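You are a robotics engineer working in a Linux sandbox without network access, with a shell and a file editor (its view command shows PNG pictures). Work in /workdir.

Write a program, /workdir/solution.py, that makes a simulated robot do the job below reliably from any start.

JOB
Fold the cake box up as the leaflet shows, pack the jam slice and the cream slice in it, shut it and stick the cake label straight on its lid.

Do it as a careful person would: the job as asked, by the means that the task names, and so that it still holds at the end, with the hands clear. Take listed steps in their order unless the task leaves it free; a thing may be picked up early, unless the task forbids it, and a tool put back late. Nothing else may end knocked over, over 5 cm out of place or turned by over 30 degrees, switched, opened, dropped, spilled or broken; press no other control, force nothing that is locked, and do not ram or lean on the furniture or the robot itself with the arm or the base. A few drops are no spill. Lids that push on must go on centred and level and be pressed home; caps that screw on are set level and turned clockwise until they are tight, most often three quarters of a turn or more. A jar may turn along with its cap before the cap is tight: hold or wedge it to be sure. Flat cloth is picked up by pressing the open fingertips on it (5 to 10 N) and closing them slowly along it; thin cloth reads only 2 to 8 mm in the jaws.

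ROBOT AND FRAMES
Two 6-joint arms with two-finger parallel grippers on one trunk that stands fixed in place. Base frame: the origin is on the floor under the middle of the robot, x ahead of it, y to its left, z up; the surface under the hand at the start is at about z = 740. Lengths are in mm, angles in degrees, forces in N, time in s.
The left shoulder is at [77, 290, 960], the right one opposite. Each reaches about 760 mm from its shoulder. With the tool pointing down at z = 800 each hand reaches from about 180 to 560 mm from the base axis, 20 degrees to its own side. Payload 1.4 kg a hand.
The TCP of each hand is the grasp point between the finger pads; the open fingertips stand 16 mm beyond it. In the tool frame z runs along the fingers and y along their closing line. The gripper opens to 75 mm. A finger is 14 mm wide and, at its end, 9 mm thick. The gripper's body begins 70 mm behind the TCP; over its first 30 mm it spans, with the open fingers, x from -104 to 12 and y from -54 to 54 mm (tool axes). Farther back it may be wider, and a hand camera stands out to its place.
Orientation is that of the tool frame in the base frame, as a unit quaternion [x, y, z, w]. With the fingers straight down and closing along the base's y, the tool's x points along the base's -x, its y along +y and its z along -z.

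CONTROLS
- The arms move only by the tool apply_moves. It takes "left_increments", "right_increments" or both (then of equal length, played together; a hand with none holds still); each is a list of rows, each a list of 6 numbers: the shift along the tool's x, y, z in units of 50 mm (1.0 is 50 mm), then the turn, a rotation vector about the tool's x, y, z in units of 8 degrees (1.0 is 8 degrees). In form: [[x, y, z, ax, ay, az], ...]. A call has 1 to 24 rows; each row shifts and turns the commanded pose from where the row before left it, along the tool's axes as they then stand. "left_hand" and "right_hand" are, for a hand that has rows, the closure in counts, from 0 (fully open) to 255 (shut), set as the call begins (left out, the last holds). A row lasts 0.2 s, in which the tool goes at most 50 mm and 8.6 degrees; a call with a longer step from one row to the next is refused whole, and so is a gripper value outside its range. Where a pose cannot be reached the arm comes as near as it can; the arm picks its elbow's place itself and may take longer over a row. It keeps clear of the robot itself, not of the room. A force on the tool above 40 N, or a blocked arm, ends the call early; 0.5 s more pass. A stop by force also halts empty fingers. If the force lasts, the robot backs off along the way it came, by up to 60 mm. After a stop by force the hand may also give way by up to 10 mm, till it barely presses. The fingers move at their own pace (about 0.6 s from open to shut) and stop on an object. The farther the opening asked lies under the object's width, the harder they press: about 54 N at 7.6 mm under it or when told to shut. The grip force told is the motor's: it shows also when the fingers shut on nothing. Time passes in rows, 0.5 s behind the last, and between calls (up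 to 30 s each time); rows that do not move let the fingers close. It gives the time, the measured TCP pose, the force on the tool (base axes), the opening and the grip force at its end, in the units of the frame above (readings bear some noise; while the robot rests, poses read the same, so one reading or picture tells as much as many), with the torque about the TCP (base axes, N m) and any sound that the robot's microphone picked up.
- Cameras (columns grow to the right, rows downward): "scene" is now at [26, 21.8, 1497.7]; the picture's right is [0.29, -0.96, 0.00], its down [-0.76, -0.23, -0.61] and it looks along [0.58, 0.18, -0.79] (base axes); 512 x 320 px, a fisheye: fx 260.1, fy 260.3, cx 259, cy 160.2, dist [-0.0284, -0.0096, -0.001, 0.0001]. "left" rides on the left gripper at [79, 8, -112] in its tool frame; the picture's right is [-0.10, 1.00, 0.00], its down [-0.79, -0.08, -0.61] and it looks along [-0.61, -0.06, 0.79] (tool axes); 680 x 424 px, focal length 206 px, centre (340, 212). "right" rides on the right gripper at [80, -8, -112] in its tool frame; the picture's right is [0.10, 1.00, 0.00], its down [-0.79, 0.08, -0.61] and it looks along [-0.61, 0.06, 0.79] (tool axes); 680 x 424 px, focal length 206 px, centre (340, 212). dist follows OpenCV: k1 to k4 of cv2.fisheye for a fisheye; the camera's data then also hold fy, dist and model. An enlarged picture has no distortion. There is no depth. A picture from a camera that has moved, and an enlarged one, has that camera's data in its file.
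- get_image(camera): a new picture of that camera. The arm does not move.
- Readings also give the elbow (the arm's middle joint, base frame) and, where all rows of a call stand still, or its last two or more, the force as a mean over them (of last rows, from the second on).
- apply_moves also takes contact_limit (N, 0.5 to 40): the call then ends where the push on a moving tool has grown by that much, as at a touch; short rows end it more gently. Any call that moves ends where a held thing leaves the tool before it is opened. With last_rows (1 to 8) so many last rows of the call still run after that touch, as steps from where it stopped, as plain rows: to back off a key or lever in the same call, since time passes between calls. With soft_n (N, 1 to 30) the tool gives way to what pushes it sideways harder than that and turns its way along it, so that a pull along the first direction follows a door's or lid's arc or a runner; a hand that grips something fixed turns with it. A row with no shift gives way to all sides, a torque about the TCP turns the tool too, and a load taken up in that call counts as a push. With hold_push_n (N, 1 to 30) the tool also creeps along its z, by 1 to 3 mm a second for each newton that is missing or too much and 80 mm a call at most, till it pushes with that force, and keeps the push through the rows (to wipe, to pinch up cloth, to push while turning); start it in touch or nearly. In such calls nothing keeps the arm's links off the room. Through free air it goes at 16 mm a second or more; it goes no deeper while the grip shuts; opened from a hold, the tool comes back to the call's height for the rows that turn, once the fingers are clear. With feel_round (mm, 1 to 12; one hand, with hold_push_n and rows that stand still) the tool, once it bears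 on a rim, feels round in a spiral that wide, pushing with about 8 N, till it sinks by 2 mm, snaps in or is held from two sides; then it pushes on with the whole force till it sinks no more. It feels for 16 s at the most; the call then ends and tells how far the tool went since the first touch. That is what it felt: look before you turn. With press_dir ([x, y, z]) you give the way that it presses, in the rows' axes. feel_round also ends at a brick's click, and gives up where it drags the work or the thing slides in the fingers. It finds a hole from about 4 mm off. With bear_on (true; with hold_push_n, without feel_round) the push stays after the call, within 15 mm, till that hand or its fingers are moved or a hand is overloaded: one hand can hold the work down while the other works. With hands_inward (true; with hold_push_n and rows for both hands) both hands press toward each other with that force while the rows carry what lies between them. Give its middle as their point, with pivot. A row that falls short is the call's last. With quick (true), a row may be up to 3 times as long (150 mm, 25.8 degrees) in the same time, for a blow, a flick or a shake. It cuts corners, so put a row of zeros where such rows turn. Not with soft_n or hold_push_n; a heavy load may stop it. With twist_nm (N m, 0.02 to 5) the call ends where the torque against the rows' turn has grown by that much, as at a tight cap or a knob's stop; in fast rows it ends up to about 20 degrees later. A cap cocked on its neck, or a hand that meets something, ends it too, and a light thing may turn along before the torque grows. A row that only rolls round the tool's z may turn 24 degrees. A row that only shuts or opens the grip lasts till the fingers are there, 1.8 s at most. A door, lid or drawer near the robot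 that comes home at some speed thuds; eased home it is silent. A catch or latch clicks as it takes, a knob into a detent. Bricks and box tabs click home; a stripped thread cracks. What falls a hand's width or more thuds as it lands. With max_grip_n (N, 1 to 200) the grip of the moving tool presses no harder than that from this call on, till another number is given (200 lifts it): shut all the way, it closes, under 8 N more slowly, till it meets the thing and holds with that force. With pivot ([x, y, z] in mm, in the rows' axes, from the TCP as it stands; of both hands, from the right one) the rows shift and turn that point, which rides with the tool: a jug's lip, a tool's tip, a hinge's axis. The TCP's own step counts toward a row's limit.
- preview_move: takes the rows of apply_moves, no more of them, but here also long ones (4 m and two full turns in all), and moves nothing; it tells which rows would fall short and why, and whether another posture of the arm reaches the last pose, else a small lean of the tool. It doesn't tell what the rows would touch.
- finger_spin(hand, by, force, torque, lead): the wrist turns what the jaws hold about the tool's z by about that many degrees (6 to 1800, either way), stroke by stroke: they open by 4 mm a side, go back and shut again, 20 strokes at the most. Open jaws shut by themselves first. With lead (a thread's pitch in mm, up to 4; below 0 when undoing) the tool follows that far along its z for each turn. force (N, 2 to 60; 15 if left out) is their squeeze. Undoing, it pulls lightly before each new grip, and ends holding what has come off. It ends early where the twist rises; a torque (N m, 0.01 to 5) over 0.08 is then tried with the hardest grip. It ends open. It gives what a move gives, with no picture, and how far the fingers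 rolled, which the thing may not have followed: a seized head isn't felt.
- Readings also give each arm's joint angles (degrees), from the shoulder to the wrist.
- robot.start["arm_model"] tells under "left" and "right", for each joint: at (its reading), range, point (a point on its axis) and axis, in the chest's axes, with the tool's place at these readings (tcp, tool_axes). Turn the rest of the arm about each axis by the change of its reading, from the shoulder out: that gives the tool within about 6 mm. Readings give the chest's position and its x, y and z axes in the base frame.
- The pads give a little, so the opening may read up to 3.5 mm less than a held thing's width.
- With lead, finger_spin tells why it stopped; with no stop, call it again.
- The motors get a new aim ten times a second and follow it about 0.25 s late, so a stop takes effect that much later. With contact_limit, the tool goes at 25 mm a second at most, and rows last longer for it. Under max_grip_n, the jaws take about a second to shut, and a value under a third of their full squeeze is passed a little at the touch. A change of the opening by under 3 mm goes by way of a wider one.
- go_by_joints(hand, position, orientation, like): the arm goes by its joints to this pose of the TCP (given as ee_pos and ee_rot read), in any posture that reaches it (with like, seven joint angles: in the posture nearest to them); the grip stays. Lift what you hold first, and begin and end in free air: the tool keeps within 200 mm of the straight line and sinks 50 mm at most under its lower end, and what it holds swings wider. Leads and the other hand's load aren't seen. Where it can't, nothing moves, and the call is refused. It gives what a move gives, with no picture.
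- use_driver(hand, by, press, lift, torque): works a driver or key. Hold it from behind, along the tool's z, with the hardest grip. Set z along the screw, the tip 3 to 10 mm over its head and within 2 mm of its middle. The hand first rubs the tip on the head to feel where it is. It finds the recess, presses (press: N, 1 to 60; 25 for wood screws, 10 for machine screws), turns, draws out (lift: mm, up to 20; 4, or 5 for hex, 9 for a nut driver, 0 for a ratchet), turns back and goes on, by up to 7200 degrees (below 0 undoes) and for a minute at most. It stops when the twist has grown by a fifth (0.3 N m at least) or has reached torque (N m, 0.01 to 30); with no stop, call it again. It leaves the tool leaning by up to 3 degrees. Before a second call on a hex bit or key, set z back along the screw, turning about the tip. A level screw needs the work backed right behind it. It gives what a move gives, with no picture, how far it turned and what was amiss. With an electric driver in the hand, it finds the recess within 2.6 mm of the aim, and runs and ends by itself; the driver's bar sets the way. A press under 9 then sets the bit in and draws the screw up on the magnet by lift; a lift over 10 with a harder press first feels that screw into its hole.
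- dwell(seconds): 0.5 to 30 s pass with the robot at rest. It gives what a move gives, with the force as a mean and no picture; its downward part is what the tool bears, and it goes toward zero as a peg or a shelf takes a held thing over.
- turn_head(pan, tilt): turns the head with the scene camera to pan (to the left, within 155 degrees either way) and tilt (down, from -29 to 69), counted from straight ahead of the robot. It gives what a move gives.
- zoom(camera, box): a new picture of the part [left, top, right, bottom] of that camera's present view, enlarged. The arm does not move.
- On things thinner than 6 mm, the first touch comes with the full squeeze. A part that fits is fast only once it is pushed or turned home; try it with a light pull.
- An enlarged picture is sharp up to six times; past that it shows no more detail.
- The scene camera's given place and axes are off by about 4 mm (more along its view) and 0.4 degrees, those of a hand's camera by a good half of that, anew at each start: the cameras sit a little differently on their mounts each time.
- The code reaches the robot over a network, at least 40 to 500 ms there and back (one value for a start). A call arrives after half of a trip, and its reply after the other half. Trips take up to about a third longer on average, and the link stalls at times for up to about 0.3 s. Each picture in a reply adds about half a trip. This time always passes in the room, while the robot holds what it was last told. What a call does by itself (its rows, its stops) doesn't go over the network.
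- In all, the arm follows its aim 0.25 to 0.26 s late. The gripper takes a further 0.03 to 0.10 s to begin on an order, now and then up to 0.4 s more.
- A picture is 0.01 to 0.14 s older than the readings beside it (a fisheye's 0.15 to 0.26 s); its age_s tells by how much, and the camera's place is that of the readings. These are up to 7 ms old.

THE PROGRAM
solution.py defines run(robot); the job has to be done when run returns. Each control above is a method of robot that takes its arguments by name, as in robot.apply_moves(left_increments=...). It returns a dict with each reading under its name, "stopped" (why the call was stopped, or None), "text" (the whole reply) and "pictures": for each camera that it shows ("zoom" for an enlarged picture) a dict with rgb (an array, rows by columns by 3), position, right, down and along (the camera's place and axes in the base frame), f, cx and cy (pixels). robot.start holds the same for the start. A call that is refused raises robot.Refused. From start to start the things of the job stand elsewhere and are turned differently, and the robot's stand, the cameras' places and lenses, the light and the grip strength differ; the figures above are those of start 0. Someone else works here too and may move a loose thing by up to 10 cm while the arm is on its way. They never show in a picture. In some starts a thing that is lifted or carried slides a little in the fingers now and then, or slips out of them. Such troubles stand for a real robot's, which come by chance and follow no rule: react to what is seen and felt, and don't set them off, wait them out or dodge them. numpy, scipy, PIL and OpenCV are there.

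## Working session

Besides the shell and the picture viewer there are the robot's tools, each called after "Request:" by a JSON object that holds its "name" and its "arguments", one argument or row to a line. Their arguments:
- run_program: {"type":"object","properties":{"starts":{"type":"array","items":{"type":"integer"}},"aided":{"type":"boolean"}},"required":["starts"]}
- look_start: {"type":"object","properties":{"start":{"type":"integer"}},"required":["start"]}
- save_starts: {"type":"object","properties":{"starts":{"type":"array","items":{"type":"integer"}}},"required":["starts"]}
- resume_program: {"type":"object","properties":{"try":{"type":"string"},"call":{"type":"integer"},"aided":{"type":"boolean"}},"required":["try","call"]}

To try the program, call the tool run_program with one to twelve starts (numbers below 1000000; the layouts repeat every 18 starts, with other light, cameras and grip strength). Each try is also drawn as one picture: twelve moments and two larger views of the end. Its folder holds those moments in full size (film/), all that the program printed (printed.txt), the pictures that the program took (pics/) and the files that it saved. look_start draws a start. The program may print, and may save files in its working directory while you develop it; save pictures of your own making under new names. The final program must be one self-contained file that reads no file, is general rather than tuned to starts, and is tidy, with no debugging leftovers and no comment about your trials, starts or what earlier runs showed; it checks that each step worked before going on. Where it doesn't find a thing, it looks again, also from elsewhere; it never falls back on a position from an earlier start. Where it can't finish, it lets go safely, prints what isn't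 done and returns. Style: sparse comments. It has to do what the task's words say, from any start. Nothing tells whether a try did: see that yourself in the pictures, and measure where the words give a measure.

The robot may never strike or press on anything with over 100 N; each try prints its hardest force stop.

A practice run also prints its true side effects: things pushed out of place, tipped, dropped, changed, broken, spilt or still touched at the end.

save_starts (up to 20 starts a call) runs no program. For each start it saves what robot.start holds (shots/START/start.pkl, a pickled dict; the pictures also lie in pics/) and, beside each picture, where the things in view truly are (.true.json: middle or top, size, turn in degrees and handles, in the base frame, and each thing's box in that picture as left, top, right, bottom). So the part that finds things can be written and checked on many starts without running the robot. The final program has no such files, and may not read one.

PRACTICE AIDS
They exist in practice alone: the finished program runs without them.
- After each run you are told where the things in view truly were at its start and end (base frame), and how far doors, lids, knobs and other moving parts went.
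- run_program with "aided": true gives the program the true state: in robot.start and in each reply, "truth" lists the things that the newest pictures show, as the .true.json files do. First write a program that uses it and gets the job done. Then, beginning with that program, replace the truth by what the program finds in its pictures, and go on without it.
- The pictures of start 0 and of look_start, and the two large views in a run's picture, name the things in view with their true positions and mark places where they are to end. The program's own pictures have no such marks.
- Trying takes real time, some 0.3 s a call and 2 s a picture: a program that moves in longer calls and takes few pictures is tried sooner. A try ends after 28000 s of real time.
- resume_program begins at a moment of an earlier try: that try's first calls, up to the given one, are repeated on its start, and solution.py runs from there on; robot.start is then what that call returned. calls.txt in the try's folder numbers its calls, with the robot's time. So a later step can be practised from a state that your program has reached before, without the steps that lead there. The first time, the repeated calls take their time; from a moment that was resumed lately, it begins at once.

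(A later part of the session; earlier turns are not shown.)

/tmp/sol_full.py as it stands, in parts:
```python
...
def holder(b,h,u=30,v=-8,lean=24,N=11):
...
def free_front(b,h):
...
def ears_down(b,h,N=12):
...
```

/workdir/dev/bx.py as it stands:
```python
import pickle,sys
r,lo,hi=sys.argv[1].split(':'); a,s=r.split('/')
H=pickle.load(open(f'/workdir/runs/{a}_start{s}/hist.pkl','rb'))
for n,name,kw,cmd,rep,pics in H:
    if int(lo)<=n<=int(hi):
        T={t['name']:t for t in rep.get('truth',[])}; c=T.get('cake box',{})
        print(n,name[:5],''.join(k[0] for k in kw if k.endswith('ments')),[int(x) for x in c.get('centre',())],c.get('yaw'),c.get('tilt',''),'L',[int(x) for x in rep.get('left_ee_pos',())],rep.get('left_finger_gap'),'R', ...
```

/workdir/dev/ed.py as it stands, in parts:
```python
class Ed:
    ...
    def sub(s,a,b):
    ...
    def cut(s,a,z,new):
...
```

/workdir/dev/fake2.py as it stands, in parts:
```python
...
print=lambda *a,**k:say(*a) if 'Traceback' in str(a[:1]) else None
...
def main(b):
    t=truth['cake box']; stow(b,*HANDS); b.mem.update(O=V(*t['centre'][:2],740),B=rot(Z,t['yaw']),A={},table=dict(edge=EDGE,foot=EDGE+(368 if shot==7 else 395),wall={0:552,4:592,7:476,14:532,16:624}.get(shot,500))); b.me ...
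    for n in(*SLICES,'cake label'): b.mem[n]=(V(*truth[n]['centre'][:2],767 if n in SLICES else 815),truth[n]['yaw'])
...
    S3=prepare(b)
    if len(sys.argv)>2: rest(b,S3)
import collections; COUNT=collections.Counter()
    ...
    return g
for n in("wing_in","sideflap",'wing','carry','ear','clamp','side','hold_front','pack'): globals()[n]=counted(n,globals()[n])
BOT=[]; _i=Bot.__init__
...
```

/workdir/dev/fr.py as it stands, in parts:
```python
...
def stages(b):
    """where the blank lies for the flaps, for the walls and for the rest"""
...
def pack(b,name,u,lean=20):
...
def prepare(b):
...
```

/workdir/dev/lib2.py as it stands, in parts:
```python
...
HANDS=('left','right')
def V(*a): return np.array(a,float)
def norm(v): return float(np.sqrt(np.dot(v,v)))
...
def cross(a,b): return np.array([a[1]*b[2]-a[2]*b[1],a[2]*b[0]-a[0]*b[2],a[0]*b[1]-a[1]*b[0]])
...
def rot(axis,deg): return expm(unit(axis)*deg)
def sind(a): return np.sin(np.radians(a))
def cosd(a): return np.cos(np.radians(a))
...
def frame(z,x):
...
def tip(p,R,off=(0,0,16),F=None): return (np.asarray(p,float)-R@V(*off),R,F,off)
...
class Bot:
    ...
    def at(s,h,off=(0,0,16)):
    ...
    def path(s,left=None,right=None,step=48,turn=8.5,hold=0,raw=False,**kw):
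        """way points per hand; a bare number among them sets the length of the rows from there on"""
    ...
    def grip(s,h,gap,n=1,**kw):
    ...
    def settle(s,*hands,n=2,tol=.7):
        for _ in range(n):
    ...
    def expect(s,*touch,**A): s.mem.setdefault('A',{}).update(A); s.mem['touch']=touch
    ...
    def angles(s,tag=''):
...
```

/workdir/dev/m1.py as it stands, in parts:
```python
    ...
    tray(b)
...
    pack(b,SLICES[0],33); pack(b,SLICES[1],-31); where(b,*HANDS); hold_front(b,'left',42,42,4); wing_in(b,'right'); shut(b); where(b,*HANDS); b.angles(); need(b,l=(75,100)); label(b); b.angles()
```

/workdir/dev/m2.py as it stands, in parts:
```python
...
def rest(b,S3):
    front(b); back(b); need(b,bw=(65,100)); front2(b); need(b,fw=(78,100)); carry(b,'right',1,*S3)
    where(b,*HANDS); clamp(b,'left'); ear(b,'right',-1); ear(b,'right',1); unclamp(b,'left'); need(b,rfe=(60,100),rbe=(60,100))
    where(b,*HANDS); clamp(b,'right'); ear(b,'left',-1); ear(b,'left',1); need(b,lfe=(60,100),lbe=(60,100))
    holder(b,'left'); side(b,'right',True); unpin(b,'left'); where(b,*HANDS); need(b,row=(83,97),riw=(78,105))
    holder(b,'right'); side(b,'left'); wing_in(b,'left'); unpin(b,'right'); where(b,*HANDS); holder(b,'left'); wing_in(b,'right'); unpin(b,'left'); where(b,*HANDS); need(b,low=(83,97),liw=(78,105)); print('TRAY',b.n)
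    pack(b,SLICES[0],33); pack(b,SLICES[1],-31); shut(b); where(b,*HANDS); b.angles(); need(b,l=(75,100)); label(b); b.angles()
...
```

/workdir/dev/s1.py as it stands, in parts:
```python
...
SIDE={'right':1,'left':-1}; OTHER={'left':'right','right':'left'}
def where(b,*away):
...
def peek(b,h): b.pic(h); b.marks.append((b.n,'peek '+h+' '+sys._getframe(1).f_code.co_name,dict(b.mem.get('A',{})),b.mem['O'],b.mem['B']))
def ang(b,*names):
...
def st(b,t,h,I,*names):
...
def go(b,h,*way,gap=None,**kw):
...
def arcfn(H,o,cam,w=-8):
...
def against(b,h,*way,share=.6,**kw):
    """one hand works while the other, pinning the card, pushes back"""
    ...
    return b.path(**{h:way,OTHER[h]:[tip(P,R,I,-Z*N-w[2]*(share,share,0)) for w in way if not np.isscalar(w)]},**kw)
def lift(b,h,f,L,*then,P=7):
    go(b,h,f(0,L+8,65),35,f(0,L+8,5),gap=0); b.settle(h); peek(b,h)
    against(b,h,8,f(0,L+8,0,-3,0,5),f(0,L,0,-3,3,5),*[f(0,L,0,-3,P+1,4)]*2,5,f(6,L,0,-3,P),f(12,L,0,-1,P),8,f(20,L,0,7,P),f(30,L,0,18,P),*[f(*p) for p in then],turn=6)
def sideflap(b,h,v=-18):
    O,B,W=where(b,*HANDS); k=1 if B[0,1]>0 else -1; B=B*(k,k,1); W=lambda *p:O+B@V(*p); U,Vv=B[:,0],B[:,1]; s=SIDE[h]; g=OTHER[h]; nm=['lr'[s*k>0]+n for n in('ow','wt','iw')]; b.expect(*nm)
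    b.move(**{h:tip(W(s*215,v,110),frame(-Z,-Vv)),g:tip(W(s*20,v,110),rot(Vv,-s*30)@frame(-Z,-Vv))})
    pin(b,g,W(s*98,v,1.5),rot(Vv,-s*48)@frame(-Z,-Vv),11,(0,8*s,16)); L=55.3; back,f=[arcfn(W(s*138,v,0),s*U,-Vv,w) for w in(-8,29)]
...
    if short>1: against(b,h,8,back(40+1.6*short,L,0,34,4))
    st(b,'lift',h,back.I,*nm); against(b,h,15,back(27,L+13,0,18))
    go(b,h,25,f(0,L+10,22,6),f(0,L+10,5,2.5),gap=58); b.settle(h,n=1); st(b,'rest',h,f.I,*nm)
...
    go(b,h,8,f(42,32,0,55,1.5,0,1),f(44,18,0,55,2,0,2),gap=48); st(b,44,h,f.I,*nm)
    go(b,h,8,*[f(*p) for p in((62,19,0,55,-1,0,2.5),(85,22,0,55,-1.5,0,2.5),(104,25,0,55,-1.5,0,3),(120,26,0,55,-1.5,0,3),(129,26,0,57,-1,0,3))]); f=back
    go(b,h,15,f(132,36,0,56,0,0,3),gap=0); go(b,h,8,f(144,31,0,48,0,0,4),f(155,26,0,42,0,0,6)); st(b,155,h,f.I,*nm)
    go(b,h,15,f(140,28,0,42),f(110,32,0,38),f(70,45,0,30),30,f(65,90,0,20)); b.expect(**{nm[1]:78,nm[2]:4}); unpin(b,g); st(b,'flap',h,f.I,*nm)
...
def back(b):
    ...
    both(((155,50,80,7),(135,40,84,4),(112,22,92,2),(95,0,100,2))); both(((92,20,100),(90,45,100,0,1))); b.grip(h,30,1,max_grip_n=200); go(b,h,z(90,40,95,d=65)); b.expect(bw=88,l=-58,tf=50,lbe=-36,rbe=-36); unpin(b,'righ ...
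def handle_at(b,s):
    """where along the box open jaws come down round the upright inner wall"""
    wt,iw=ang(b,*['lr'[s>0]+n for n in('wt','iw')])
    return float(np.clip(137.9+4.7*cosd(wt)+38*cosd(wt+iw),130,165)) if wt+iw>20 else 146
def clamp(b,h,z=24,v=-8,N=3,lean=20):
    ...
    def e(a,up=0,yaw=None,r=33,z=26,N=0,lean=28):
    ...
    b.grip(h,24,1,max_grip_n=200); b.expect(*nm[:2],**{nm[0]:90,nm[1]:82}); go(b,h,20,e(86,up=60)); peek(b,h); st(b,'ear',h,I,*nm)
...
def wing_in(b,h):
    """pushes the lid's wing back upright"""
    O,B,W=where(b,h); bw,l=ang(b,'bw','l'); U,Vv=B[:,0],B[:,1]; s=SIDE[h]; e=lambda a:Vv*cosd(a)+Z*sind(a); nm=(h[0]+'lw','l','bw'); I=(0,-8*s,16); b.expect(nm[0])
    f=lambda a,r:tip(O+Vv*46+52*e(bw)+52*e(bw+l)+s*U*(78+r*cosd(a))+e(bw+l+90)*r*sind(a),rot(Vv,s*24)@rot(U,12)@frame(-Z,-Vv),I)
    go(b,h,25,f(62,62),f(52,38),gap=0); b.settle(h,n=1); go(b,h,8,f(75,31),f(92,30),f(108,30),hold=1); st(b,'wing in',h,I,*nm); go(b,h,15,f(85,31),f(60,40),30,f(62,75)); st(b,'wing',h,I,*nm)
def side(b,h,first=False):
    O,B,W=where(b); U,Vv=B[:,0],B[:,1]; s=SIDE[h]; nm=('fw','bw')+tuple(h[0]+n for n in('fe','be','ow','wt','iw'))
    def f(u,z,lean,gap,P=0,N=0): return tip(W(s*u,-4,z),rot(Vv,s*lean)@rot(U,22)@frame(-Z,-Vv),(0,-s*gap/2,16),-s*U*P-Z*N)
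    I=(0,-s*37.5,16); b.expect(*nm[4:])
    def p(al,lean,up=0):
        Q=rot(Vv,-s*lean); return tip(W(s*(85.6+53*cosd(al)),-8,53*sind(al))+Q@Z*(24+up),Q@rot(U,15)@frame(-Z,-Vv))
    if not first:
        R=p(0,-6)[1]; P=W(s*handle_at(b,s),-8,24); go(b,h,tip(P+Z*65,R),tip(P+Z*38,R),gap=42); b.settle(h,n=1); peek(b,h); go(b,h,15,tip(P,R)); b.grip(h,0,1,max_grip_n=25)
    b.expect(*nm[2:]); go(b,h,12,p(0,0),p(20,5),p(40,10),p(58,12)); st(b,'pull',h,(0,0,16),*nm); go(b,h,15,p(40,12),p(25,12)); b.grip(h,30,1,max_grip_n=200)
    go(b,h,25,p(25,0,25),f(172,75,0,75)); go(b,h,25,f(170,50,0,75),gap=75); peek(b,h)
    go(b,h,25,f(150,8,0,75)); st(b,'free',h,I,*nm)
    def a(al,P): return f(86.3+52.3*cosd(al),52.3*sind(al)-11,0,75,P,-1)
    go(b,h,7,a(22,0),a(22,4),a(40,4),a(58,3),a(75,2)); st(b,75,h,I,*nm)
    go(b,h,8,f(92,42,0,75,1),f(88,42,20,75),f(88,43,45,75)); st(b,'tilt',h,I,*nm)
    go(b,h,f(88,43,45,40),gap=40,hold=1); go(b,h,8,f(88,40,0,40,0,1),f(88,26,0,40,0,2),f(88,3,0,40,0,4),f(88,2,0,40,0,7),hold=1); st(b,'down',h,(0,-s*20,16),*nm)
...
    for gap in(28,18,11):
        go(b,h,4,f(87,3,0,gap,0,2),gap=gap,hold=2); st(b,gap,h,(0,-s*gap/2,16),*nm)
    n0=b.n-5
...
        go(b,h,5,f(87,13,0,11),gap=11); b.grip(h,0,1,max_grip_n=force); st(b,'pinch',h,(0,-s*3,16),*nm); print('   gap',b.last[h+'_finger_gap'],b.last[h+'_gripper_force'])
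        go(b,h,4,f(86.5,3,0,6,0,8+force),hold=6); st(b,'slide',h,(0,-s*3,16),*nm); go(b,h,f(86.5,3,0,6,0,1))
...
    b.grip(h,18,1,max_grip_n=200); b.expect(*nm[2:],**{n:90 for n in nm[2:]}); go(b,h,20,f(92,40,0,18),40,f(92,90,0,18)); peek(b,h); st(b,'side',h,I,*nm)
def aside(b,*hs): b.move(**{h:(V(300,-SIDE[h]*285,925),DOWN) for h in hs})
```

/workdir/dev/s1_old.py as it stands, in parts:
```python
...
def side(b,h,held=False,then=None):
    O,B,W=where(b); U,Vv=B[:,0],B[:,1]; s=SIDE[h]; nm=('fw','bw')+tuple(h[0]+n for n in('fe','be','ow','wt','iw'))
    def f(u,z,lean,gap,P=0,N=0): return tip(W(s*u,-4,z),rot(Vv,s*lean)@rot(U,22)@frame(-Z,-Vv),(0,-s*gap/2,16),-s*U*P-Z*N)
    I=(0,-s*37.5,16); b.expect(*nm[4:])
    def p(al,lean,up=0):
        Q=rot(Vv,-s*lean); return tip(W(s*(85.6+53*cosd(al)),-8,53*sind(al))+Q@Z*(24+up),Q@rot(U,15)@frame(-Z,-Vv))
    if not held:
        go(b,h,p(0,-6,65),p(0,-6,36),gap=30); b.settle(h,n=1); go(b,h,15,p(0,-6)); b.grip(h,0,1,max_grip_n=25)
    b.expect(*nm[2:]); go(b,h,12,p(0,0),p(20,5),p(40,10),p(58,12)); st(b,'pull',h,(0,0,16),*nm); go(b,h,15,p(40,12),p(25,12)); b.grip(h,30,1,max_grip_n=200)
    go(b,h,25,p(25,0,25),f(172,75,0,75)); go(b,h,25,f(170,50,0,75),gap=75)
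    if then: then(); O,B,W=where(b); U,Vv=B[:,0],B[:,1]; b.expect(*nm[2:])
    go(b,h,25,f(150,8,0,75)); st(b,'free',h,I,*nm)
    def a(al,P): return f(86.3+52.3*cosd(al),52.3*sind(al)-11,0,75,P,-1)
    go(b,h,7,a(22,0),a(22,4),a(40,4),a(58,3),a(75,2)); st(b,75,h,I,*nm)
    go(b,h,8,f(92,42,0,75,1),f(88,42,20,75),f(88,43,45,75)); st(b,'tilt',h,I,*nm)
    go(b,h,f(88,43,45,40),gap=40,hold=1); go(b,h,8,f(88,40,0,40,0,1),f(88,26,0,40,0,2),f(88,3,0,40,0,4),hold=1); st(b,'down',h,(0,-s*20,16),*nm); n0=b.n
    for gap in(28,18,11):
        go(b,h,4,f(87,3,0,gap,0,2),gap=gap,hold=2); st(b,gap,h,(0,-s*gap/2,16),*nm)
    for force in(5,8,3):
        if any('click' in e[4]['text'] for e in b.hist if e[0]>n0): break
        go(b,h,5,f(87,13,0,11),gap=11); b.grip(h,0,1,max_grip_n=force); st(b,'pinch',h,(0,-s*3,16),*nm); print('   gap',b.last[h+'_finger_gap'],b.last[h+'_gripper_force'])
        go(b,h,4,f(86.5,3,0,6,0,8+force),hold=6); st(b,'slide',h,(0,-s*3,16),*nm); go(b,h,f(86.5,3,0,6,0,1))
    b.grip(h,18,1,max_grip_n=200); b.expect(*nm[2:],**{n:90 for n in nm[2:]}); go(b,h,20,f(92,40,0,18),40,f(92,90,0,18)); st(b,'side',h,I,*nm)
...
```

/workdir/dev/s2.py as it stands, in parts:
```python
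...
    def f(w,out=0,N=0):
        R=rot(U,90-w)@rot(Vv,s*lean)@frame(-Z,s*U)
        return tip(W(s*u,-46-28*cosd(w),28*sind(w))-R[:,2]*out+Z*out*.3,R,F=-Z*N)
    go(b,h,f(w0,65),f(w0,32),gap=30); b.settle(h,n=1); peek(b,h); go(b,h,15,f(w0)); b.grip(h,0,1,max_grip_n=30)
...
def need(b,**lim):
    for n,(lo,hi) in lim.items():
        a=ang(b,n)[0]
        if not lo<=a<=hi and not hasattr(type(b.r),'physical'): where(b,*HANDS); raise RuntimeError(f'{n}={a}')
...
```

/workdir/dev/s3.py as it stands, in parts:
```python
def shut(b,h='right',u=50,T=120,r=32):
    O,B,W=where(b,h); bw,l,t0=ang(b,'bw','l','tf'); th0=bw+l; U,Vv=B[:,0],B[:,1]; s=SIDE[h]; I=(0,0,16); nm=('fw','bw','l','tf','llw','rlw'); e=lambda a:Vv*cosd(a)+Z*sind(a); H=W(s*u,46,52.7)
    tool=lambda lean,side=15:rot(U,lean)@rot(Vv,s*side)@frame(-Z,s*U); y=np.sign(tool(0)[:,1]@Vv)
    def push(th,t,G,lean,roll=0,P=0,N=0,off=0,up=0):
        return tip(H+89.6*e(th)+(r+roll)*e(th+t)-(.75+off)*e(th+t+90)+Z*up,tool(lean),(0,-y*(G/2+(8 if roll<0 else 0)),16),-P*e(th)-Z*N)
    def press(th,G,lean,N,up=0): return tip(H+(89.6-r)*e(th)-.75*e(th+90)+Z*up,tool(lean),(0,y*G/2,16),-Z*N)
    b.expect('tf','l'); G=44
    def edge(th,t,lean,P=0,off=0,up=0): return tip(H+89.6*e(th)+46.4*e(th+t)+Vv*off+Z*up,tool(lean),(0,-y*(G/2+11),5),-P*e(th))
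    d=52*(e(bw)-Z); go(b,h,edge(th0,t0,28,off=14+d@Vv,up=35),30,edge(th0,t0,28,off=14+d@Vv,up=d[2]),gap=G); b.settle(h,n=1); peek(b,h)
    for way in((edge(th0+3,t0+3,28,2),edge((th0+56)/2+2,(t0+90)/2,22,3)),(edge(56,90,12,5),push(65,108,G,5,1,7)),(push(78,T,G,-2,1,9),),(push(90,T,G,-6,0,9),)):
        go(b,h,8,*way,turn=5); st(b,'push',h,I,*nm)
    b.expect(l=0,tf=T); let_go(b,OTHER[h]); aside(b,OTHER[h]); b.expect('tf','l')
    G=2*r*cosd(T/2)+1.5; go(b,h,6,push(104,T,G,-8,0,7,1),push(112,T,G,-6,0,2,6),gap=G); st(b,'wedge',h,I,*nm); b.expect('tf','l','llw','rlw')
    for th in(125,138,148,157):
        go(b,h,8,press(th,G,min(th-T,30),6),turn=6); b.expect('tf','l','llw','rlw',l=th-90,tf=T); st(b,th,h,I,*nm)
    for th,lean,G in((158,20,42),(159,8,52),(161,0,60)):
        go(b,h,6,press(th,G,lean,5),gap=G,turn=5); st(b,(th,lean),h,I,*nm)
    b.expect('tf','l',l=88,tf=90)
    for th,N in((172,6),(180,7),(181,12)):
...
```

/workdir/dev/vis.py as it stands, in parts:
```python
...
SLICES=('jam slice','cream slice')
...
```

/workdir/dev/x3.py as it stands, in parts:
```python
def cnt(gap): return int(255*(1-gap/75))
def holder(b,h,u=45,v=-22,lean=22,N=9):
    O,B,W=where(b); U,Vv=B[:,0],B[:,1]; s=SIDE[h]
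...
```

```bash
cd /workdir
python3 - <<'E'
import sys; sys.path.insert(0,'dev')
from ed import Ed
with Ed('s1.py') as e:
    e.sub("; f.radius=lambda p:norm(cross(p-H,ax))","")
    e.cut("def lift(b,h,f,L,*then,P=7):","def sideflap(",'''def lift(b,h,f,L,*then,P=7):
    go(b,h,f(0,L+8,65),35,f(0,L+8,5),gap=0); b.settle(h); peek(b,h)
    against(b,h,8,f(0,L+8,0,-3,0,5),f(0,L,0,-3,3,5),*[f(0,L,0,-3,P+1,4)]*2,5,f(6,L,0,-3,P),f(12,L,0,-1,P),8,f(20,L,0,7,P),f(30,L,0,18,P),*[f(*p) for p in then],turn=6)
''')
    e.cut("    for height in(34,36,38):","    go(b,h,8,f(42,32",'''    lift(b,h,back,L,(40,L,0,30,4.5)); short=O[2]+33-b.at(h,back.I)[2]
    if short>1: against(b,h,8,back(40+1.6*short,L,0,34,4))
    st(b,'lift',h,back.I,*nm); against(b,h,15,back(27,L+13,0,18))
    go(b,h,25,f(0,L+10,22,6),f(0,L+10,5,2.5),gap=58); b.settle(h,n=1); st(b,'rest',h,f.I,*nm)
    against(b,h,8,f(0,L+8,0,2.2,0,4),f(0,L,0,2.2,2,4),*[f(0,L,0,2.2,6,3)]*2,5,f(6,L,0,4,6),f(12,L,0,11,5),8,f(18,L,0,20,4.5),f(24,54,0,32,3.5),f(30,52,0,44,2.5),f(37,46,0,53,1.5),turn=6); f=arcfn(W(s*138,v,0),s*U,-Vv,24)
''')
    e.cut("def holder(","def handle_at","")
    e.cut("def ears_down(","def wing_in",'''def hold_ear(b,h,w0=71,a=73):
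    """stands the back wall upright by the ear at the free end"""
    O,B=b.mem['O'],b.mem['B']; U,Vv=B[:,0],B[:,1]; s=SIDE[h]; o=s*U*cosd(a)-Vv*sind(a); nm=('fw','bw',h[0]+'be',h[0]+'lw'); b.expect(*nm[1:3],bw=w0)
    def f(w,up=0,N=0):
        R=rot(U,(w-92)*.6)@rot(cross(Z,o),33)@frame(-Z,o)
        return tip(O+B@V(s*83.3,46,.7)+rot(U,w-90)@(o*31+Z*24)-R[:,2]*up,R,F=-Z*N)
    go(b,h,f(w0,70),f(w0,35),gap=34); b.settle(h,n=1); peek(b,h); go(b,h,15,f(w0)); b.grip(h,0,1,max_grip_n=14); st(b,'ear held',h,(0,0,16),*nm)
    b.expect(*nm[1:3],bw=91); go(b,h,8,f(80,0,2),f(92,0,6),hold=2); st(b,'upright',h,(0,0,16),*nm); b.mem['held',h]=[f(92),f(92,35),f(92,70)]
''')
    e.sub("if first: ears_down(b,OTHER[h]); b.expect(*nm[2:])","if first: let_go(b,OTHER[h]); st(b,'down',h,(0,-s*20,16),*nm); hold_ear(b,OTHER[h]); b.expect(*nm[2:])")
    e.sub("""        if any('click' in e[4]['text'] for e in b.hist if e[0]>n0): break
    b.grip(h,18,1,max_grip_n=200);""","""        home=any('click' in e[4]['text'] for e in b.hist if e[0]>n0)
        if home: break
    if not home and not hasattr(type(b.r),'physical'): raise RuntimeError('no click')
    b.grip(h,18,1,max_grip_n=200);""")
    e.sub("for force in(5,8,3):","for force in(5,8,3,6):")
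    e.sub("n0=b.n-3","n0=b.n-5")
with Ed('s2.py') as e:
    e.cut("def hold_front(","def need",'''def hold_front(b,h,u=48,lean=35,N=9):
    O,B,W=where(b); w0=min(ang(b,'fw')[0],90); U,Vv=B[:,0],B[:,1]; s=SIDE[h]; b.expect('fw')
    def f(w,out=0,N=0):
        R=rot(U,90-w)@rot(Vv,s*lean)@frame(-Z,s*U)
        return tip(W(s*u,-46-28*cosd(w),28*sind(w))-R[:,2]*out+Z*out*.3,R,F=-Z*N)
    go(b,h,f(w0,65),f(w0,32),gap=30); b.settle(h,n=1); peek(b,h); go(b,h,15,f(w0)); b.grip(h,0,1,max_grip_n=30)
    go(b,h,10,f(w0,0,4),f(92,0,N),turn=4); b.expect(fw=90); b.mem['held',h]=[f(91),f(90,35),f(90,70)]; st(b,'held',h,(0,0,16),'fw','bw')
def let_go(b,h):
    w=b.mem['held',h]; b.expect('fw','bw',h[0]+'be'); go(b,h,w[0]); b.grip(h,24,1,max_grip_n=200); go(b,h,25,*w[1:])
''')
with Ed('s3.py') as e:
    e.sub("    hold_front(b,OTHER[h],90,42,42); b.expect('tf','l')\n","")
    e.sub("O,B,W=where(b,*HANDS); bw,l,t0","O,B,W=where(b,h); bw,l,t0")
    e.sub("free_front(b,OTHER[h])","let_go(b,OTHER[h])")
with Ed('m1.py') as e:
    e.cut("    holder(b,'left'); side","    pack(b,SLICES[0]",'''    hold_front(b,'left'); side(b,'right',True); let_go(b,'left'); where(b,*HANDS); b.angles(); need(b,row=(83,97),riw=(78,105))
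    hold_front(b,'right'); side(b,'left'); wing_in(b,'left'); let_go(b,'right'); where(b,*HANDS); b.angles(); need(b,low=(83,97),liw=(78,105)); print('TRAY',b.n)
''')
    e.sub("shut(b);","where(b,*HANDS); hold_front(b,'left',42,42,4); wing_in(b,'right'); shut(b);")
with Ed('fake2.py') as e:
    e.sub("'holder',","'hold_front',")
    e.sub("    S3=prepare(b)\n","    if sys.argv[2:]==['tray']: S3=stages(b)[2]; b.mem.update(O=S3[0],B=rot(Z,-90),A=dict(fw=88,bw=80,l=-58,tf=50,llw=88,rlw=88,lwt=76,rwt=76,lfe=75,rfe=75,lbe=75,rbe=75)); clamp(b,'right'); return tray(b)\n    S3=prepare(b)\n")
with Ed('m1.py') as e:
    e.sub("    hold_front(b,'left'); side","    tray(b)\ndef tray(b):\n    hold_front(b,'left'); side")
E
./b.sh; time python3 dev/fake2.py 0 tray | tail -22
```

```text
tray 0 | l>llw -2,up92,0,L672; P right feeder 0,0,fing,L672;
dry run done
real	0m46.193s
user	0m45.083s
sys	0m0.320s
```

Request:
{"name": "run_program", "arguments": {
  "starts": [0,3,10,1,11,16],
  "aided": true
}}

```text
start 0: the program ran to its end; ended at 227 s after 140 calls; force stops 0; side effects: none; picture: runs/080_start0/film.png
truly, at the start (base frame, mm): cake box middle [426.0, -38.0, 741.0], turned -120.0 degrees; jam slice middle [343.0, 174.0, 753.0], turned -146.0 degrees; cake box inside top [430.0, -40.0, 742.0], turned -120.0 degrees; cream slice middle [386.0, 272.0, 753.0], turned -6.0 degrees; cake label middle [473.0, -425.0, 815.0], turned -106.0 degrees; cake box right wall top middle [357.0, -160.0, 741.0], turned to -0.0 degrees (shut 90.0, open 0.0); cake box right inner wall middle [343.0, -184.0, 741.0], turned to -0.0 degrees (shut 90.0, open 0.0); cake box right outer wall middle [371.0, -135.0, 741.0], turned to -0.0 degrees (shut 90.0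, open 0.0); cake box right back ear middle [436.0, -162.0, 741.0], turned to 0.0 degrees (shut 90.0, open 0.0); cake box right front ear middle [314.0, -93.0, 741.0], turned to -0.0 degrees (shut 90.0, open 0.0); cake box left front ear middle [416.0, 86.0, 741.0], turned to -0.0 degrees (shut 90.0, open 0.0); cake box front wall middle [364.0, -2.0, 741.0], turned to 0.0 degrees (shut 90.0, open 0.0); cake box right lid wing middle [504.0, -193.0, 741.0], turned to 0.0 degrees (shut 90.0, open 0.0); cake box back wall middle [489.0, -73.0, 741.0], turned to -0.0 degrees (shut 90.0, open 0.0); cake box left outer wall middle [481.0, 60.0, 741.0], turned to -0.0 degrees (shut 90.0, open 0.0); cake box left wall top middle [495.0, 84.0, 741.0], turned to -0.0 degrees (shut 90.0, open 0.0)
truly, at the end (base frame, mm): cake box middle [348.0, -13.0, 741.0], turned -91.0 degrees; jam slice middle [424.0, 378.0, 753.0], turned -180.0 degrees; cake box inside top [352.0, -13.0, 742.0], turned -91.0 degrees; cream slice middle [511.0, 326.0, 753.0], turned 0.0 degrees; cake label middle [473.0, -425.0, 815.0], turned -106.0 degrees; cake box right inner wall middle [346.0, -155.0, 771.0], turned to 5.5 degrees (shut 90.0, open 0.0); cake box left inner wall middle [351.0, 129.0, 771.0], turned to 4.0 degrees (shut 90.0, open 0.0); cake box right wall top middle [346.0, -151.0, 744.0], turned to 77.5 degrees (shut 90.0, open 0.0); cake box left wall top middle [350.0, 126.0, 743.0], turned to 78.5 degrees (shut 90.0, open 0.0); cake box right outer wall middle [346.0, -125.0, 741.0], turned to 0.1 degrees (shut 90.0, open 0.0); cake box right front ear middle [276.0, -115.0, 741.0], turned to 0.1 degrees (shut 90.0, open 0.0); cake box left front ear middle [280.0, 91.0,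 741.0], turned to 0.1 degrees (shut 90.0, open 0.0); cake box left outer wall middle [350.0, 99.0, 741.0], turned to -0.0 degrees (shut 90.0, open 0.0); cake box right back ear middle [417.0, -117.0, 741.0], turned to 0.2 degrees (shut 90.0, open 0.0); cake box left back ear middle [420.0, 89.0, 741.0], turned to 0.1 degrees (shut 90.0, open 0.0); label feeder middle [519.0, -438.0, 777.0], turned -106.0 degrees
truly, parts that move: cake box right wall top turns from 90 (shut) to 0 (open) degrees: -0 at the start, -0 to 146 on the way, 77.5 at the end; cake box right inner wall turns from 90 (shut) to 0 (open) degrees: -0 at the start, -0 to 18.1 on the way, 5.5 at the end; cake box right outer wall turns from 90 (shut) to 0 (open) degrees: -0 at the start, -0 to 0.1 on the way, 0.1 at the end; cake box right back ear turns from 90 (shut) to 0 (open) degrees: 0 at the start, 0 to 0.2 on the way, 0.2 at the end; cake box right front ear turns from 90 (shut) to 0 (open) degrees: -0 at the start, -0 to 0.1 on the way, 0.1 at the end; cake box left front ear turns from 90 (shut) to 0 (open) degrees: -0 at the start, -0 to 0.1 on the way, 0.1 at the end; cake box front wall turns from 90 (shut) to 0 (open) degrees: 0 at the start, 0 to 0.3 on the way, 0.3 at the end; cake box right lid wing turns from 90 (shut) to 0 (open) degrees: 0 at the start, 0 to 170.5 on the way, 87.6 at the end
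140 RuntimeError('llw=0.4') main:663 prepare:659 need:527

start 3: the program ran to its end; ended at 505 s after 337 calls; force stops 0; side effects: bx box is still touched; bx box left back ear is still touched; bx box right side is still touched; bx box right inner is still touched; picture: runs/080_start3/film.png
truly, at the start (base frame, mm): cake box middle [407.0, -41.0, 741.0], turned -89.0 degrees; jam slice middle [354.0, 199.0, 753.0], turned -63.0 degrees; cake box inside top [411.0, -41.0, 742.0], turned -89.0 degrees; cream slice middle [621.0, 228.0, 753.0], turned -139.0 degrees; cake label middle [468.0, -371.0, 815.0], turned -108.0 degrees; cake box right front ear middle [339.0, -145.0, 741.0], turned to -0.0 degrees (shut 90.0, open 0.0); cake box left front ear middle [335.0, 61.0, 741.0], turned to -0.0 degrees (shut 90.0, open 0.0); cake box right outer wall middle [409.0, -153.0, 741.0], turned to -0.0 degrees (shut 90.0, open 0.0); cake box right wall top middle [409.0, -181.0, 741.0], turned to -0.0 degrees (shut 90.0, open 0.0); cake box front wall middle [335.0, -42.0, 741.0], turned to 0.0 degrees (shut 90.0, open 0.0); cake box right inner wall middle [410.0, -209.0, 741.0], turned to -0.0 degrees (shut 90.0, open 0.0); cake box left outer wall middle [405.0, 71.0, 741.0], turned to -0.0 degrees (shut 90.0, open 0.0); cake box left wall top middle [405.0, 99.0, 741.0], turned to -0.0 degrees (shut 90.0, open 0.0); cake box left inner wall middle [404.0, 127.0, 741.0], turned to -0.0 degrees (shut 90.0, open 0.0); cake box right back ear middle [479.0, -143.0, 741.0], turned to 0.0 degrees (shut 90.0, open 0.0); cake box left back ear middle [475.0, 63.0, 741.0], turned to 0.0 degrees (shut 90.0, open 0.0)
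truly, at the end (base frame, mm): cake box middle [358.0, -19.0, 741.0], turned -90.0 degrees; jam slice middle [399.0, 328.0, 753.0], turned 1.0 degrees; cake box inside top [362.0, -19.0, 742.0], turned -90.0 degrees; cream slice middle [504.0, 331.0, 753.0], turned -180.0 degrees; cake label middle [468.0, -371.0, 815.0], turned -108.0 degrees; cake box right outer wall middle [357.0, -105.0, 767.0], turned to 90.0 degrees (shut 90.0, open 0.0); cake box right inner wall middle [357.0, -101.0, 770.0], turned to 114.6 degrees (shut 90.0, open 0.0); cake box left back ear middle [392.0, 68.0, 769.0], turned to 76.5 degrees (shut 90.0, open 0.0); cake box right front ear middle [330.0, -103.0, 766.0], turned to 89.4 degrees (shut 90.0, open 0.0); cake box right wall top middle [357.0, -103.0, 794.0], turned to 65.3 degrees (shut 90.0, open 0.0); cake box right back ear middle [390.0, -103.0, 769.0], turned to 89.9 degrees (shut 90.0, open 0.0); cake box left front ear middle [330.0, 69.0, 766.0], turned to 75.0 degrees (shut 90.0, open 0.0); cake box left outer wall middle [359.0, 93.0, 741.0], turned to 0.7 degrees (shut 90.0, open 0.0); cake box left inner wall middle [359.0, 129.0, 770.0], turned to 0.4 degrees (shut 90.0, open 0.0); cake box left wall top middle [359.0, 119.0, 744.0], turned to 69.5 degrees (shut 90.0, open 0.0); cake box left lid wing middle [458.0, 62.0, 819.0], turned to 76.2 degrees (shut 90.0, open 0.0)
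truly, parts that move: cake box right front ear turns from 90 (shut) to 0 (open) degrees: -0 at the start, -50.6 to 148.4 on the way, 89.4 at the end; cake box left front ear turns from 90 (shut) to 0 (open) degrees: -0 at the start, -50.6 to 147.4 on the way, 75 at the end; cake box right outer wall turns from 90 (shut) to 0 (open) degrees: -0 at the start, -0.9 to 90 on the way, 90 at the end; cake box right wall top turns from 90 (shut) to 0 (open) degrees: -0 at the start, -0 to 148.2 on the way, 65.3 at the end; cake box front wall turns from 90 (shut) to 0 (open) degrees: 0 at the start, 0 to 156.8 on the way, 86.7 at the end; cake box right inner wall turns from 90 (shut) to 0 (open) degrees: -0 at the start, -1.2 to 116.6 on the way, 114.6 at the end; cake box left outer wall turns from 90 (shut) to 0 (open) degrees: -0 at the start, -3 to 0.8 on the way, 0.7 at the end; cake box left wall top turns from 90 (shut) to 0 (open) degrees: -0 at the start, -0 to 148.2 on the way, 69.5 at the end
337 RuntimeError('no click') main:663 rest:668 tray:670 side:512

start 10: the program ran to its end; ended at 583 s after 387 calls; force stops 0; side effects: bx box is still touched; bx box front is still touched; bx box left front ear is still touched; bx box left back ear is still touched; bx box left side is still touched; picture: runs/080_start10/film.png
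truly, at the start (base frame, mm): cake box middle [427.0, -31.0, 741.0], turned -57.0 degrees; jam slice middle [444.0, 286.0, 753.0], turned -169.0 degrees; cake box inside top [430.0, -29.0, 742.0], turned -57.0 degrees; cream slice middle [578.0, 171.0, 755.0], turned -43.0 degrees; cake label middle [336.0, -307.0, 815.0], turned -120.0 degrees; cake box right front ear middle [424.0, -156.0, 741.0], turned to -0.0 degrees (shut 90.0, open 0.0); cake box front wall middle [367.0, -70.0, 741.0], turned to -0.0 degrees (shut 90.0, open 0.0); label feeder middle [378.0, -331.0, 777.0], turned -120.0 degrees; cake box right outer wall middle [488.0, -125.0, 741.0], turned to -0.0 degrees (shut 90.0, open 0.0); cake box right wall top middle [503.0, -149.0, 741.0], turned to -0.0 degrees (shut 90.0, open 0.0); cake box right inner wall middle [518.0, -172.0, 741.0], turned to -0.0 degrees (shut 90.0, open 0.0); cake box left front ear middle [312.0, 17.0, 741.0], turned to -0.0 degrees (shut 90.0, open 0.0); cake box right back ear middle [542.0, -80.0, 741.0], turned to 0.0 degrees (shut 90.0, open 0.0); cake box back wall middle [488.0, 8.0, 741.0], turned to -0.0 degrees (shut 90.0, open 0.0); cake box left outer wall middle [366.0, 63.0, 741.0], turned to 0.0 degrees (shut 90.0, open 0.0); cake box left wall top middle [351.0, 87.0, 741.0], turned to -0.0 degrees (shut 90.0, open 0.0)
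truly, at the end (base frame, mm): cake box middle [364.0, -4.0, 741.0], turned -91.0 degrees; jam slice middle [400.0, 381.0, 753.0], turned 180.0 degrees; cake box inside top [368.0, -4.0, 742.0], turned -91.0 degrees; cream slice middle [496.0, 339.0, 753.0], turned 1.0 degrees; cake label middle [336.0, -307.0, 815.0], turned -120.0 degrees; cake box left front ear middle [340.0, 80.0, 765.0], turned to 90.4 degrees (shut 90.0, open 0.0); cake box left outer wall middle [367.0, 108.0, 741.0], turned to 0.0 degrees (shut 90.0, open 0.0); cake box left back ear middle [395.0, 80.0, 767.0], turned to 87.6 degrees (shut 90.0, open 0.0); cake box right inner wall middle [363.0, -85.0, 767.0], turned to 84.5 degrees (shut 90.0, open 0.0); cake box right wall top middle [363.0, -88.0, 793.0], turned to 95.1 degrees (shut 90.0, open 0.0); cake box right outer wall middle [363.0, -90.0, 767.0], turned to 89.5 degrees (shut 90.0, open 0.0); cake box front wall middle [319.0, -3.0, 767.0], turned to 91.3 degrees (shut 90.0, open 0.0); cake box left wall top middle [367.0, 134.0, 744.0], turned to 84.0 degrees (shut 90.0, open 0.0); cake box left inner wall middle [367.0, 136.0, 771.0], turned to 2.3 degrees (shut 90.0, open 0.0); cake box right back ear middle [391.0, -88.0, 767.0], turned to 89.3 degrees (shut 90.0, open 0.0); cake box back wall middle [413.0, -5.0, 767.0], turned to 84.8 degrees (shut 90.0, open 0.0)
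truly, parts that move: cake box right front ear turns from 90 (shut) to 0 (open) degrees: -0 at the start, -51.7 to 138.4 on the way, 89.4 at the end; cake box front wall turns from 90 (shut) to 0 (open) degrees: -0 at the start, -0 to 157 on the way, 91.3 at the end; cake box right outer wall turns from 90 (shut) to 0 (open) degrees: -0 at the start, -5.5 to 90.3 on the way, 89.5 at the end; cake box right wall top turns from 90 (shut) to 0 (open) degrees: -0 at the start, -0 to 147.9 on the way, 95.1 at the end; cake box right inner wall turns from 90 (shut) to 0 (open) degrees: -0 at the start, -0 to 107.8 on the way, 84.5 at the end; cake box left front ear turns from 90 (shut) to 0 (open) degrees: -0 at the start, -51.7 to 145.6 on the way, 90.4 at the end; cake box right back ear turns from 90 (shut) to 0 (open) degrees: 0 at the start, -36.9 to 143.9 on the way, 89.3 at the end; cake box back wall turns from 90 (shut) to 0 (open) degrees: -0 at the start, -0 to 153 on the way, 84.8 at the end
387 RuntimeError('no click') main:663 rest:668 tray:671 side:512

start 1: the program ran to its end; ended at 500 s after 329 calls; force stops 0; side effects: bx box is still touched; bx box left back ear is still touched; bx box right side is still touched; bx box right inner is still touched; picture: runs/080_start1/film.png
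truly, at the start (base frame, mm): cake box middle [476.0, -134.0, 741.0], turned -90.0 degrees; jam slice middle [411.0, 244.0, 753.0], turned 110.0 degrees; cake box inside top [480.0, -134.0, 742.0], turned -90.0 degrees; cream slice middle [523.0, 289.0, 753.0], turned -120.0 degrees; cake label middle [497.0, -486.0, 815.0], turned -68.0 degrees; cake box front wall middle [404.0, -134.0, 741.0], turned to 0.0 degrees (shut 90.0, open 0.0); cake box right front ear middle [406.0, -237.0, 741.0], turned to -0.0 degrees (shut 90.0, open 0.0); cake box left front ear middle [405.0, -31.0, 741.0], turned to -0.0 degrees (shut 90.0, open 0.0); cake box right outer wall middle [477.0, -246.0, 741.0], turned to -0.0 degrees (shut 90.0, open 0.0); cake box right wall top middle [477.0, -274.0, 741.0], turned to -0.0 degrees (shut 90.0, open 0.0); cake box left outer wall middle [475.0, -22.0, 741.0], turned to -0.0 degrees (shut 90.0, open 0.0); cake box right inner wall middle [477.0, -302.0, 741.0], turned to -0.0 degrees (shut 90.0, open 0.0); cake box left wall top middle [475.0, 6.0, 741.0], turned to -0.0 degrees (shut 90.0, open 0.0); cake box left inner wall middle [474.0, 34.0, 741.0], turned to -0.0 degrees (shut 90.0, open 0.0); cake box back wall middle [548.0, -133.0, 741.0], turned to -0.0 degrees (shut 90.0, open 0.0); cake box right back ear middle [547.0, -236.0, 741.0], turned to 0.0 degrees (shut 90.0, open 0.0)
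truly, at the end (base frame, mm): cake box middle [385.0, -21.0, 741.0], turned -91.0 degrees; jam slice middle [400.0, 329.0, 753.0], turned 180.0 degrees; cake box inside top [389.0, -21.0, 742.0], turned -91.0 degrees; cream slice middle [523.0, 289.0, 753.0], turned -120.0 degrees; cake box right outer wall middle [383.0, -107.0, 767.0], turned to 89.6 degrees (shut 90.0, open 0.0); cake box right inner wall middle [383.0, -102.0, 769.0], turned to 106.5 degrees (shut 90.0, open 0.0); cake box right front ear middle [353.0, -104.0, 767.0], turned to 89.3 degrees (shut 90.0, open 0.0); cake box left back ear middle [419.0, 67.0, 769.0], turned to 76.8 degrees (shut 90.0, open 0.0); cake box right wall top middle [383.0, -104.0, 794.0], turned to 73.5 degrees (shut 90.0, open 0.0); cake box left front ear middle [356.0, 69.0, 767.0], turned to 72.5 degrees (shut 90.0, open 0.0); cake box right back ear middle [415.0, -105.0, 769.0], turned to 89.6 degrees (shut 90.0, open 0.0); cake box left outer wall middle [387.0, 91.0, 741.0], turned to 0.8 degrees (shut 90.0, open 0.0); cake box left inner wall middle [388.0, 127.0, 770.0], turned to 4.0 degrees (shut 90.0, open 0.0); cake box left wall top middle [387.0, 118.0, 744.0], turned to 66.1 degrees (shut 90.0, open 0.0); cake box front wall middle [335.0, -20.0, 766.0], turned to 83.0 degrees (shut 90.0, open 0.0); cake box left lid wing middle [483.0, 59.0, 821.0], turned to 79.4 degrees (shut 90.0, open 0.0)
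truly, parts that move: cake box front wall turns from 90 (shut) to 0 (open) degrees: 0 at the start, 0 to 150.7 on the way, 83 at the end; cake box right front ear turns from 90 (shut) to 0 (open) degrees: -0 at the start, -28.4 to 147.9 on the way, 89.3 at the end; cake box left front ear turns from 90 (shut) to 0 (open) degrees: -0 at the start, -28.4 to 142.5 on the way, 72.5 at the end; cake box right outer wall turns from 90 (shut) to 0 (open) degrees: -0 at the start, -3 to 89.8 on the way, 89.6 at the end; cake box right wall top turns from 90 (shut) to 0 (open) degrees: -0 at the start, -0 to 144.8 on the way, 73.5 at the end; cake box left outer wall turns from 90 (shut) to 0 (open) degrees: -0 at the start, -5.8 to 1.1 on the way, 0.8 at the end; cake box right inner wall turns from 90 (shut) to 0 (open) degrees: -0 at the start, -0 to 110.8 on the way, 106.5 at the end; cake box left wall top turns from 90 (shut) to 0 (open) degrees: -0 at the start, -0 to 145.3 on the way, 66.1 at the end
329 RuntimeError('no click') main:663 rest:668 tray:670 side:512

start 11: the program ran to its end; ended at 776 s after 476 calls; force stops 0; side effects: none; picture: runs/080_start11/film.png
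truly, at the start (base frame, mm): cake box middle [463.0, -60.0, 741.0], turned 103.0 degrees; jam slice middle [464.0, 190.0, 753.0], turned -115.0 degrees; cake box inside top [459.0, -61.0, 742.0], turned 103.0 degrees; cream slice middle [286.0, 113.0, 753.0], turned 99.0 degrees; cake label middle [452.0, -402.0, 815.0], turned -86.0 degrees; cake box left lid wing middle [345.0, -187.0, 741.0], turned to 0.0 degrees (shut 90.0, open 0.0); cake box right back ear middle [371.0, 24.0, 741.0], turned to 0.0 degrees (shut 90.0, open 0.0); cake box left back ear middle [418.0, -176.0, 741.0], turned to 0.0 degrees (shut 90.0, open 0.0); cake box right lid wing middle [301.0, 1.0, 741.0], turned to 0.0 degrees (shut 90.0, open 0.0); cake box right inner wall middle [425.0, 103.0, 741.0], turned to -0.0 degrees (shut 90.0, open 0.0); cake box right wall top middle [431.0, 76.0, 741.0], turned to -0.0 degrees (shut 90.0, open 0.0); cake box lid middle [324.0, -92.0, 741.0], turned to -0.0 degrees (shut 90.0, open 0.0); cake box tuck flap middle [258.0, -108.0, 741.0], turned to -0.0 degrees (shut 90.0, open 0.0); cake box right outer wall middle [438.0, 49.0, 741.0], turned to -0.0 degrees (shut 90.0, open 0.0); cake box back wall middle [393.0, -77.0, 741.0], turned to -0.0 degrees (shut 90.0, open 0.0); cake box left outer wall middle [488.0, -169.0, 741.0], turned to -0.0 degrees (shut 90.0, open 0.0)
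truly, at the end (base frame, mm): cake box middle [300.0, -150.0, 741.0], turned -103.0 degrees; jam slice middle [379.0, -57.0, 761.0], turned -6.0 degrees; cake box inside top [303.0, -151.0, 742.0], turned -103.0 degrees; cream slice middle [314.0, -118.0, 755.0], turned 164.0 degrees; cake label middle [452.0, -402.0, 815.0], turned -86.0 degrees; cake box right lid wing middle [317.0, -235.0, 841.0], turned to 85.8 degrees (shut 90.0, open 0.0); cake box tuck flap middle [342.0, -160.0, 895.0], turned to 61.4 degrees (shut 90.0, open 0.0); cake box right wall top middle [281.0, -232.0, 793.0], turned to 93.1 degrees (shut 90.0, open 0.0); cake box lid middle [353.0, -162.0, 837.0], turned to -5.3 degrees (shut 90.0, open 0.0); cake box right back ear middle [308.0, -238.0, 766.0], turned to 89.3 degrees (shut 90.0, open 0.0); cake box right outer wall middle [280.0, -234.0, 767.0], turned to 89.5 degrees (shut 90.0, open 0.0); cake box right inner wall middle [281.0, -229.0, 767.0], turned to 86.1 degrees (shut 90.0, open 0.0); cake box right front ear middle [255.0, -225.0, 765.0], turned to 89.4 degrees (shut 90.0, open 0.0); cake box back wall middle [346.0, -161.0, 767.0], turned to 87.0 degrees (shut 90.0, open 0.0); cake box front wall middle [255.0, -140.0, 767.0], turned to 90.1 degrees (shut 90.0, open 0.0); cake box left lid wing middle [353.0, -82.0, 841.0], turned to 87.7 degrees (shut 90.0, open 0.0)
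truly, parts that move: cake box left lid wing turns from 90 (shut) to 0 (open) degrees: 0 at the start, 0 to 170 on the way, 87.7 at the end; cake box right back ear turns from 90 (shut) to 0 (open) degrees: 0 at the start, -12.4 to 146.6 on the way, 89.3 at the end; cake box left back ear turns from 90 (shut) to 0 (open) degrees: 0 at the start, -30.6 to 146.9 on the way, 89.3 at the end; cake box right lid wing turns from 90 (shut) to 0 (open) degrees: 0 at the start, 0 to 165.7 on the way, 85.8 at the end; cake box right inner wall turns from 90 (shut) to 0 (open) degrees: -0 at the start, -1.6 to 100.7 on the way, 86.1 at the end; cake box right wall top turns from 90 (shut) to 0 (open) degrees: -0 at the start, -0 to 150.7 on the way, 93.1 at the end; cake box lid turns from 90 (shut) to 0 (open) degrees: -0 at the start, -123.4 to 46.8 on the way, -5.3 at the end; cake box tuck flap turns from 90 (shut) to 0 (open) degrees: -0 at the start, -0 to 119.9 on the way, 61.4 at the end
476 RuntimeError('l=-5.3') main:663 rest:668 tray:672 need:527

start 16: the program ran to its end; ended at 273 s after 133 calls; force stops 0; side effects: none; picture: runs/080_start16/film.png
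truly, at the start (base frame, mm): cake box middle [403.0, 99.0, 741.0], turned -80.0 degrees; jam slice middle [377.0, 354.0, 753.0], turned 61.0 degrees; cake box inside top [407.0, 100.0, 742.0], turned -80.0 degrees; cream slice middle [541.0, 383.0, 753.0], turned 16.0 degrees; cake label middle [378.0, -337.0, 815.0], turned -83.0 degrees; cake box right front ear middle [353.0, -15.0, 741.0], turned to -0.0 degrees (shut 90.0, open 0.0); cake box front wall middle [333.0, 86.0, 741.0], turned to 0.0 degrees (shut 90.0, open 0.0); cake box right wall top middle [428.0, -39.0, 741.0], turned to -0.0 degrees (shut 90.0, open 0.0); cake box right outer wall middle [423.0, -11.0, 741.0], turned to -0.0 degrees (shut 90.0, open 0.0); cake box right inner wall middle [433.0, -66.0, 741.0], turned to -0.0 degrees (shut 90.0, open 0.0); cake box left inner wall middle [373.0, 264.0, 741.0], turned to -0.0 degrees (shut 90.0, open 0.0); cake box left front ear middle [316.0, 188.0, 741.0], turned to -0.0 degrees (shut 90.0, open 0.0); cake box left wall top middle [378.0, 237.0, 741.0], turned to -0.0 degrees (shut 90.0, open 0.0); cake box left outer wall middle [383.0, 209.0, 741.0], turned to -0.0 degrees (shut 90.0, open 0.0); cake box left back ear middle [454.0, 213.0, 741.0], turned to 0.0 degrees (shut 90.0, open 0.0); cake box right back ear middle [491.0, 10.0, 741.0], turned to 0.0 degrees (shut 90.0, open 0.0)
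truly, at the end (base frame, mm): cake box middle [362.0, 66.0, 741.0], turned -89.0 degrees; jam slice middle [380.0, 464.0, 753.0], turned 0.0 degrees; cake box inside top [366.0, 67.0, 742.0], turned -89.0 degrees; cream slice middle [541.0, 383.0, 753.0], turned 16.0 degrees; cake label middle [378.0, -337.0, 815.0], turned -83.0 degrees; cake box left inner wall middle [360.0, 207.0, 771.0], turned to 7.6 degrees (shut 90.0, open 0.0); label feeder middle [426.0, -331.0, 777.0], turned -83.0 degrees; cake box left wall top middle [360.0, 205.0, 743.0], turned to 77.9 degrees (shut 90.0, open 0.0); cake box left front ear middle [291.0, 169.0, 741.0], turned to 0.1 degrees (shut 90.0, open 0.0); cake box left outer wall middle [361.0, 178.0, 741.0], turned to 0.0 degrees (shut 90.0, open 0.0); cake box left back ear middle [431.0, 170.0, 741.0], turned to 0.2 degrees (shut 90.0, open 0.0); cake box right inner wall middle [364.0, -75.0, 771.0], turned to 3.8 degrees (shut 90.0, open 0.0); cake box front wall middle [291.0, 66.0, 741.0], turned to 0.0 degrees (shut 90.0, open 0.0); cake box right wall top middle [364.0, -72.0, 743.0], turned to 79.7 degrees (shut 90.0, open 0.0); cake box left lid wing middle [505.0, 145.0, 760.0], turned to 91.9 degrees (shut 90.0, open 0.0); cake box right front ear middle [293.0, -37.0, 741.0], turned to 0.0 degrees (shut 90.0, open 0.0)
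truly, parts that move: cake box right front ear turns from 90 (shut) to 0 (open) degrees: -0 at the start, -0 to -0 on the way, 0 at the end; cake box front wall turns from 90 (shut) to 0 (open) degrees: 0 at the start, 0 to 0.1 on the way, 0 at the end; cake box right wall top turns from 90 (shut) to 0 (open) degrees: -0 at the start, -0 to 147.4 on the way, 79.7 at the end; cake box right outer wall turns from 90 (shut) to 0 (open) degrees: -0 at the start, -0 to 0.1 on the way, -0 at the end; cake box right inner wall turns from 90 (shut) to 0 (open) degrees: -0 at the start, -0 to 16.1 on the way, 3.8 at the end; cake box left inner wall turns from 90 (shut) to 0 (open) degrees: -0 at the start, -0 to 20.3 on the way, 7.6 at the end; cake box left front ear turns from 90 (shut) to 0 (open) degrees: -0 at the start, -0 to 0.1 on the way, 0.1 at the end; cake box left wall top turns from 90 (shut) to 0 (open) degrees: -0 at the start, -0 to 143.1 on the way, 77.9 at the end
133 RuntimeError('rlw=0.2') main:663 prepare:659 need:527
```

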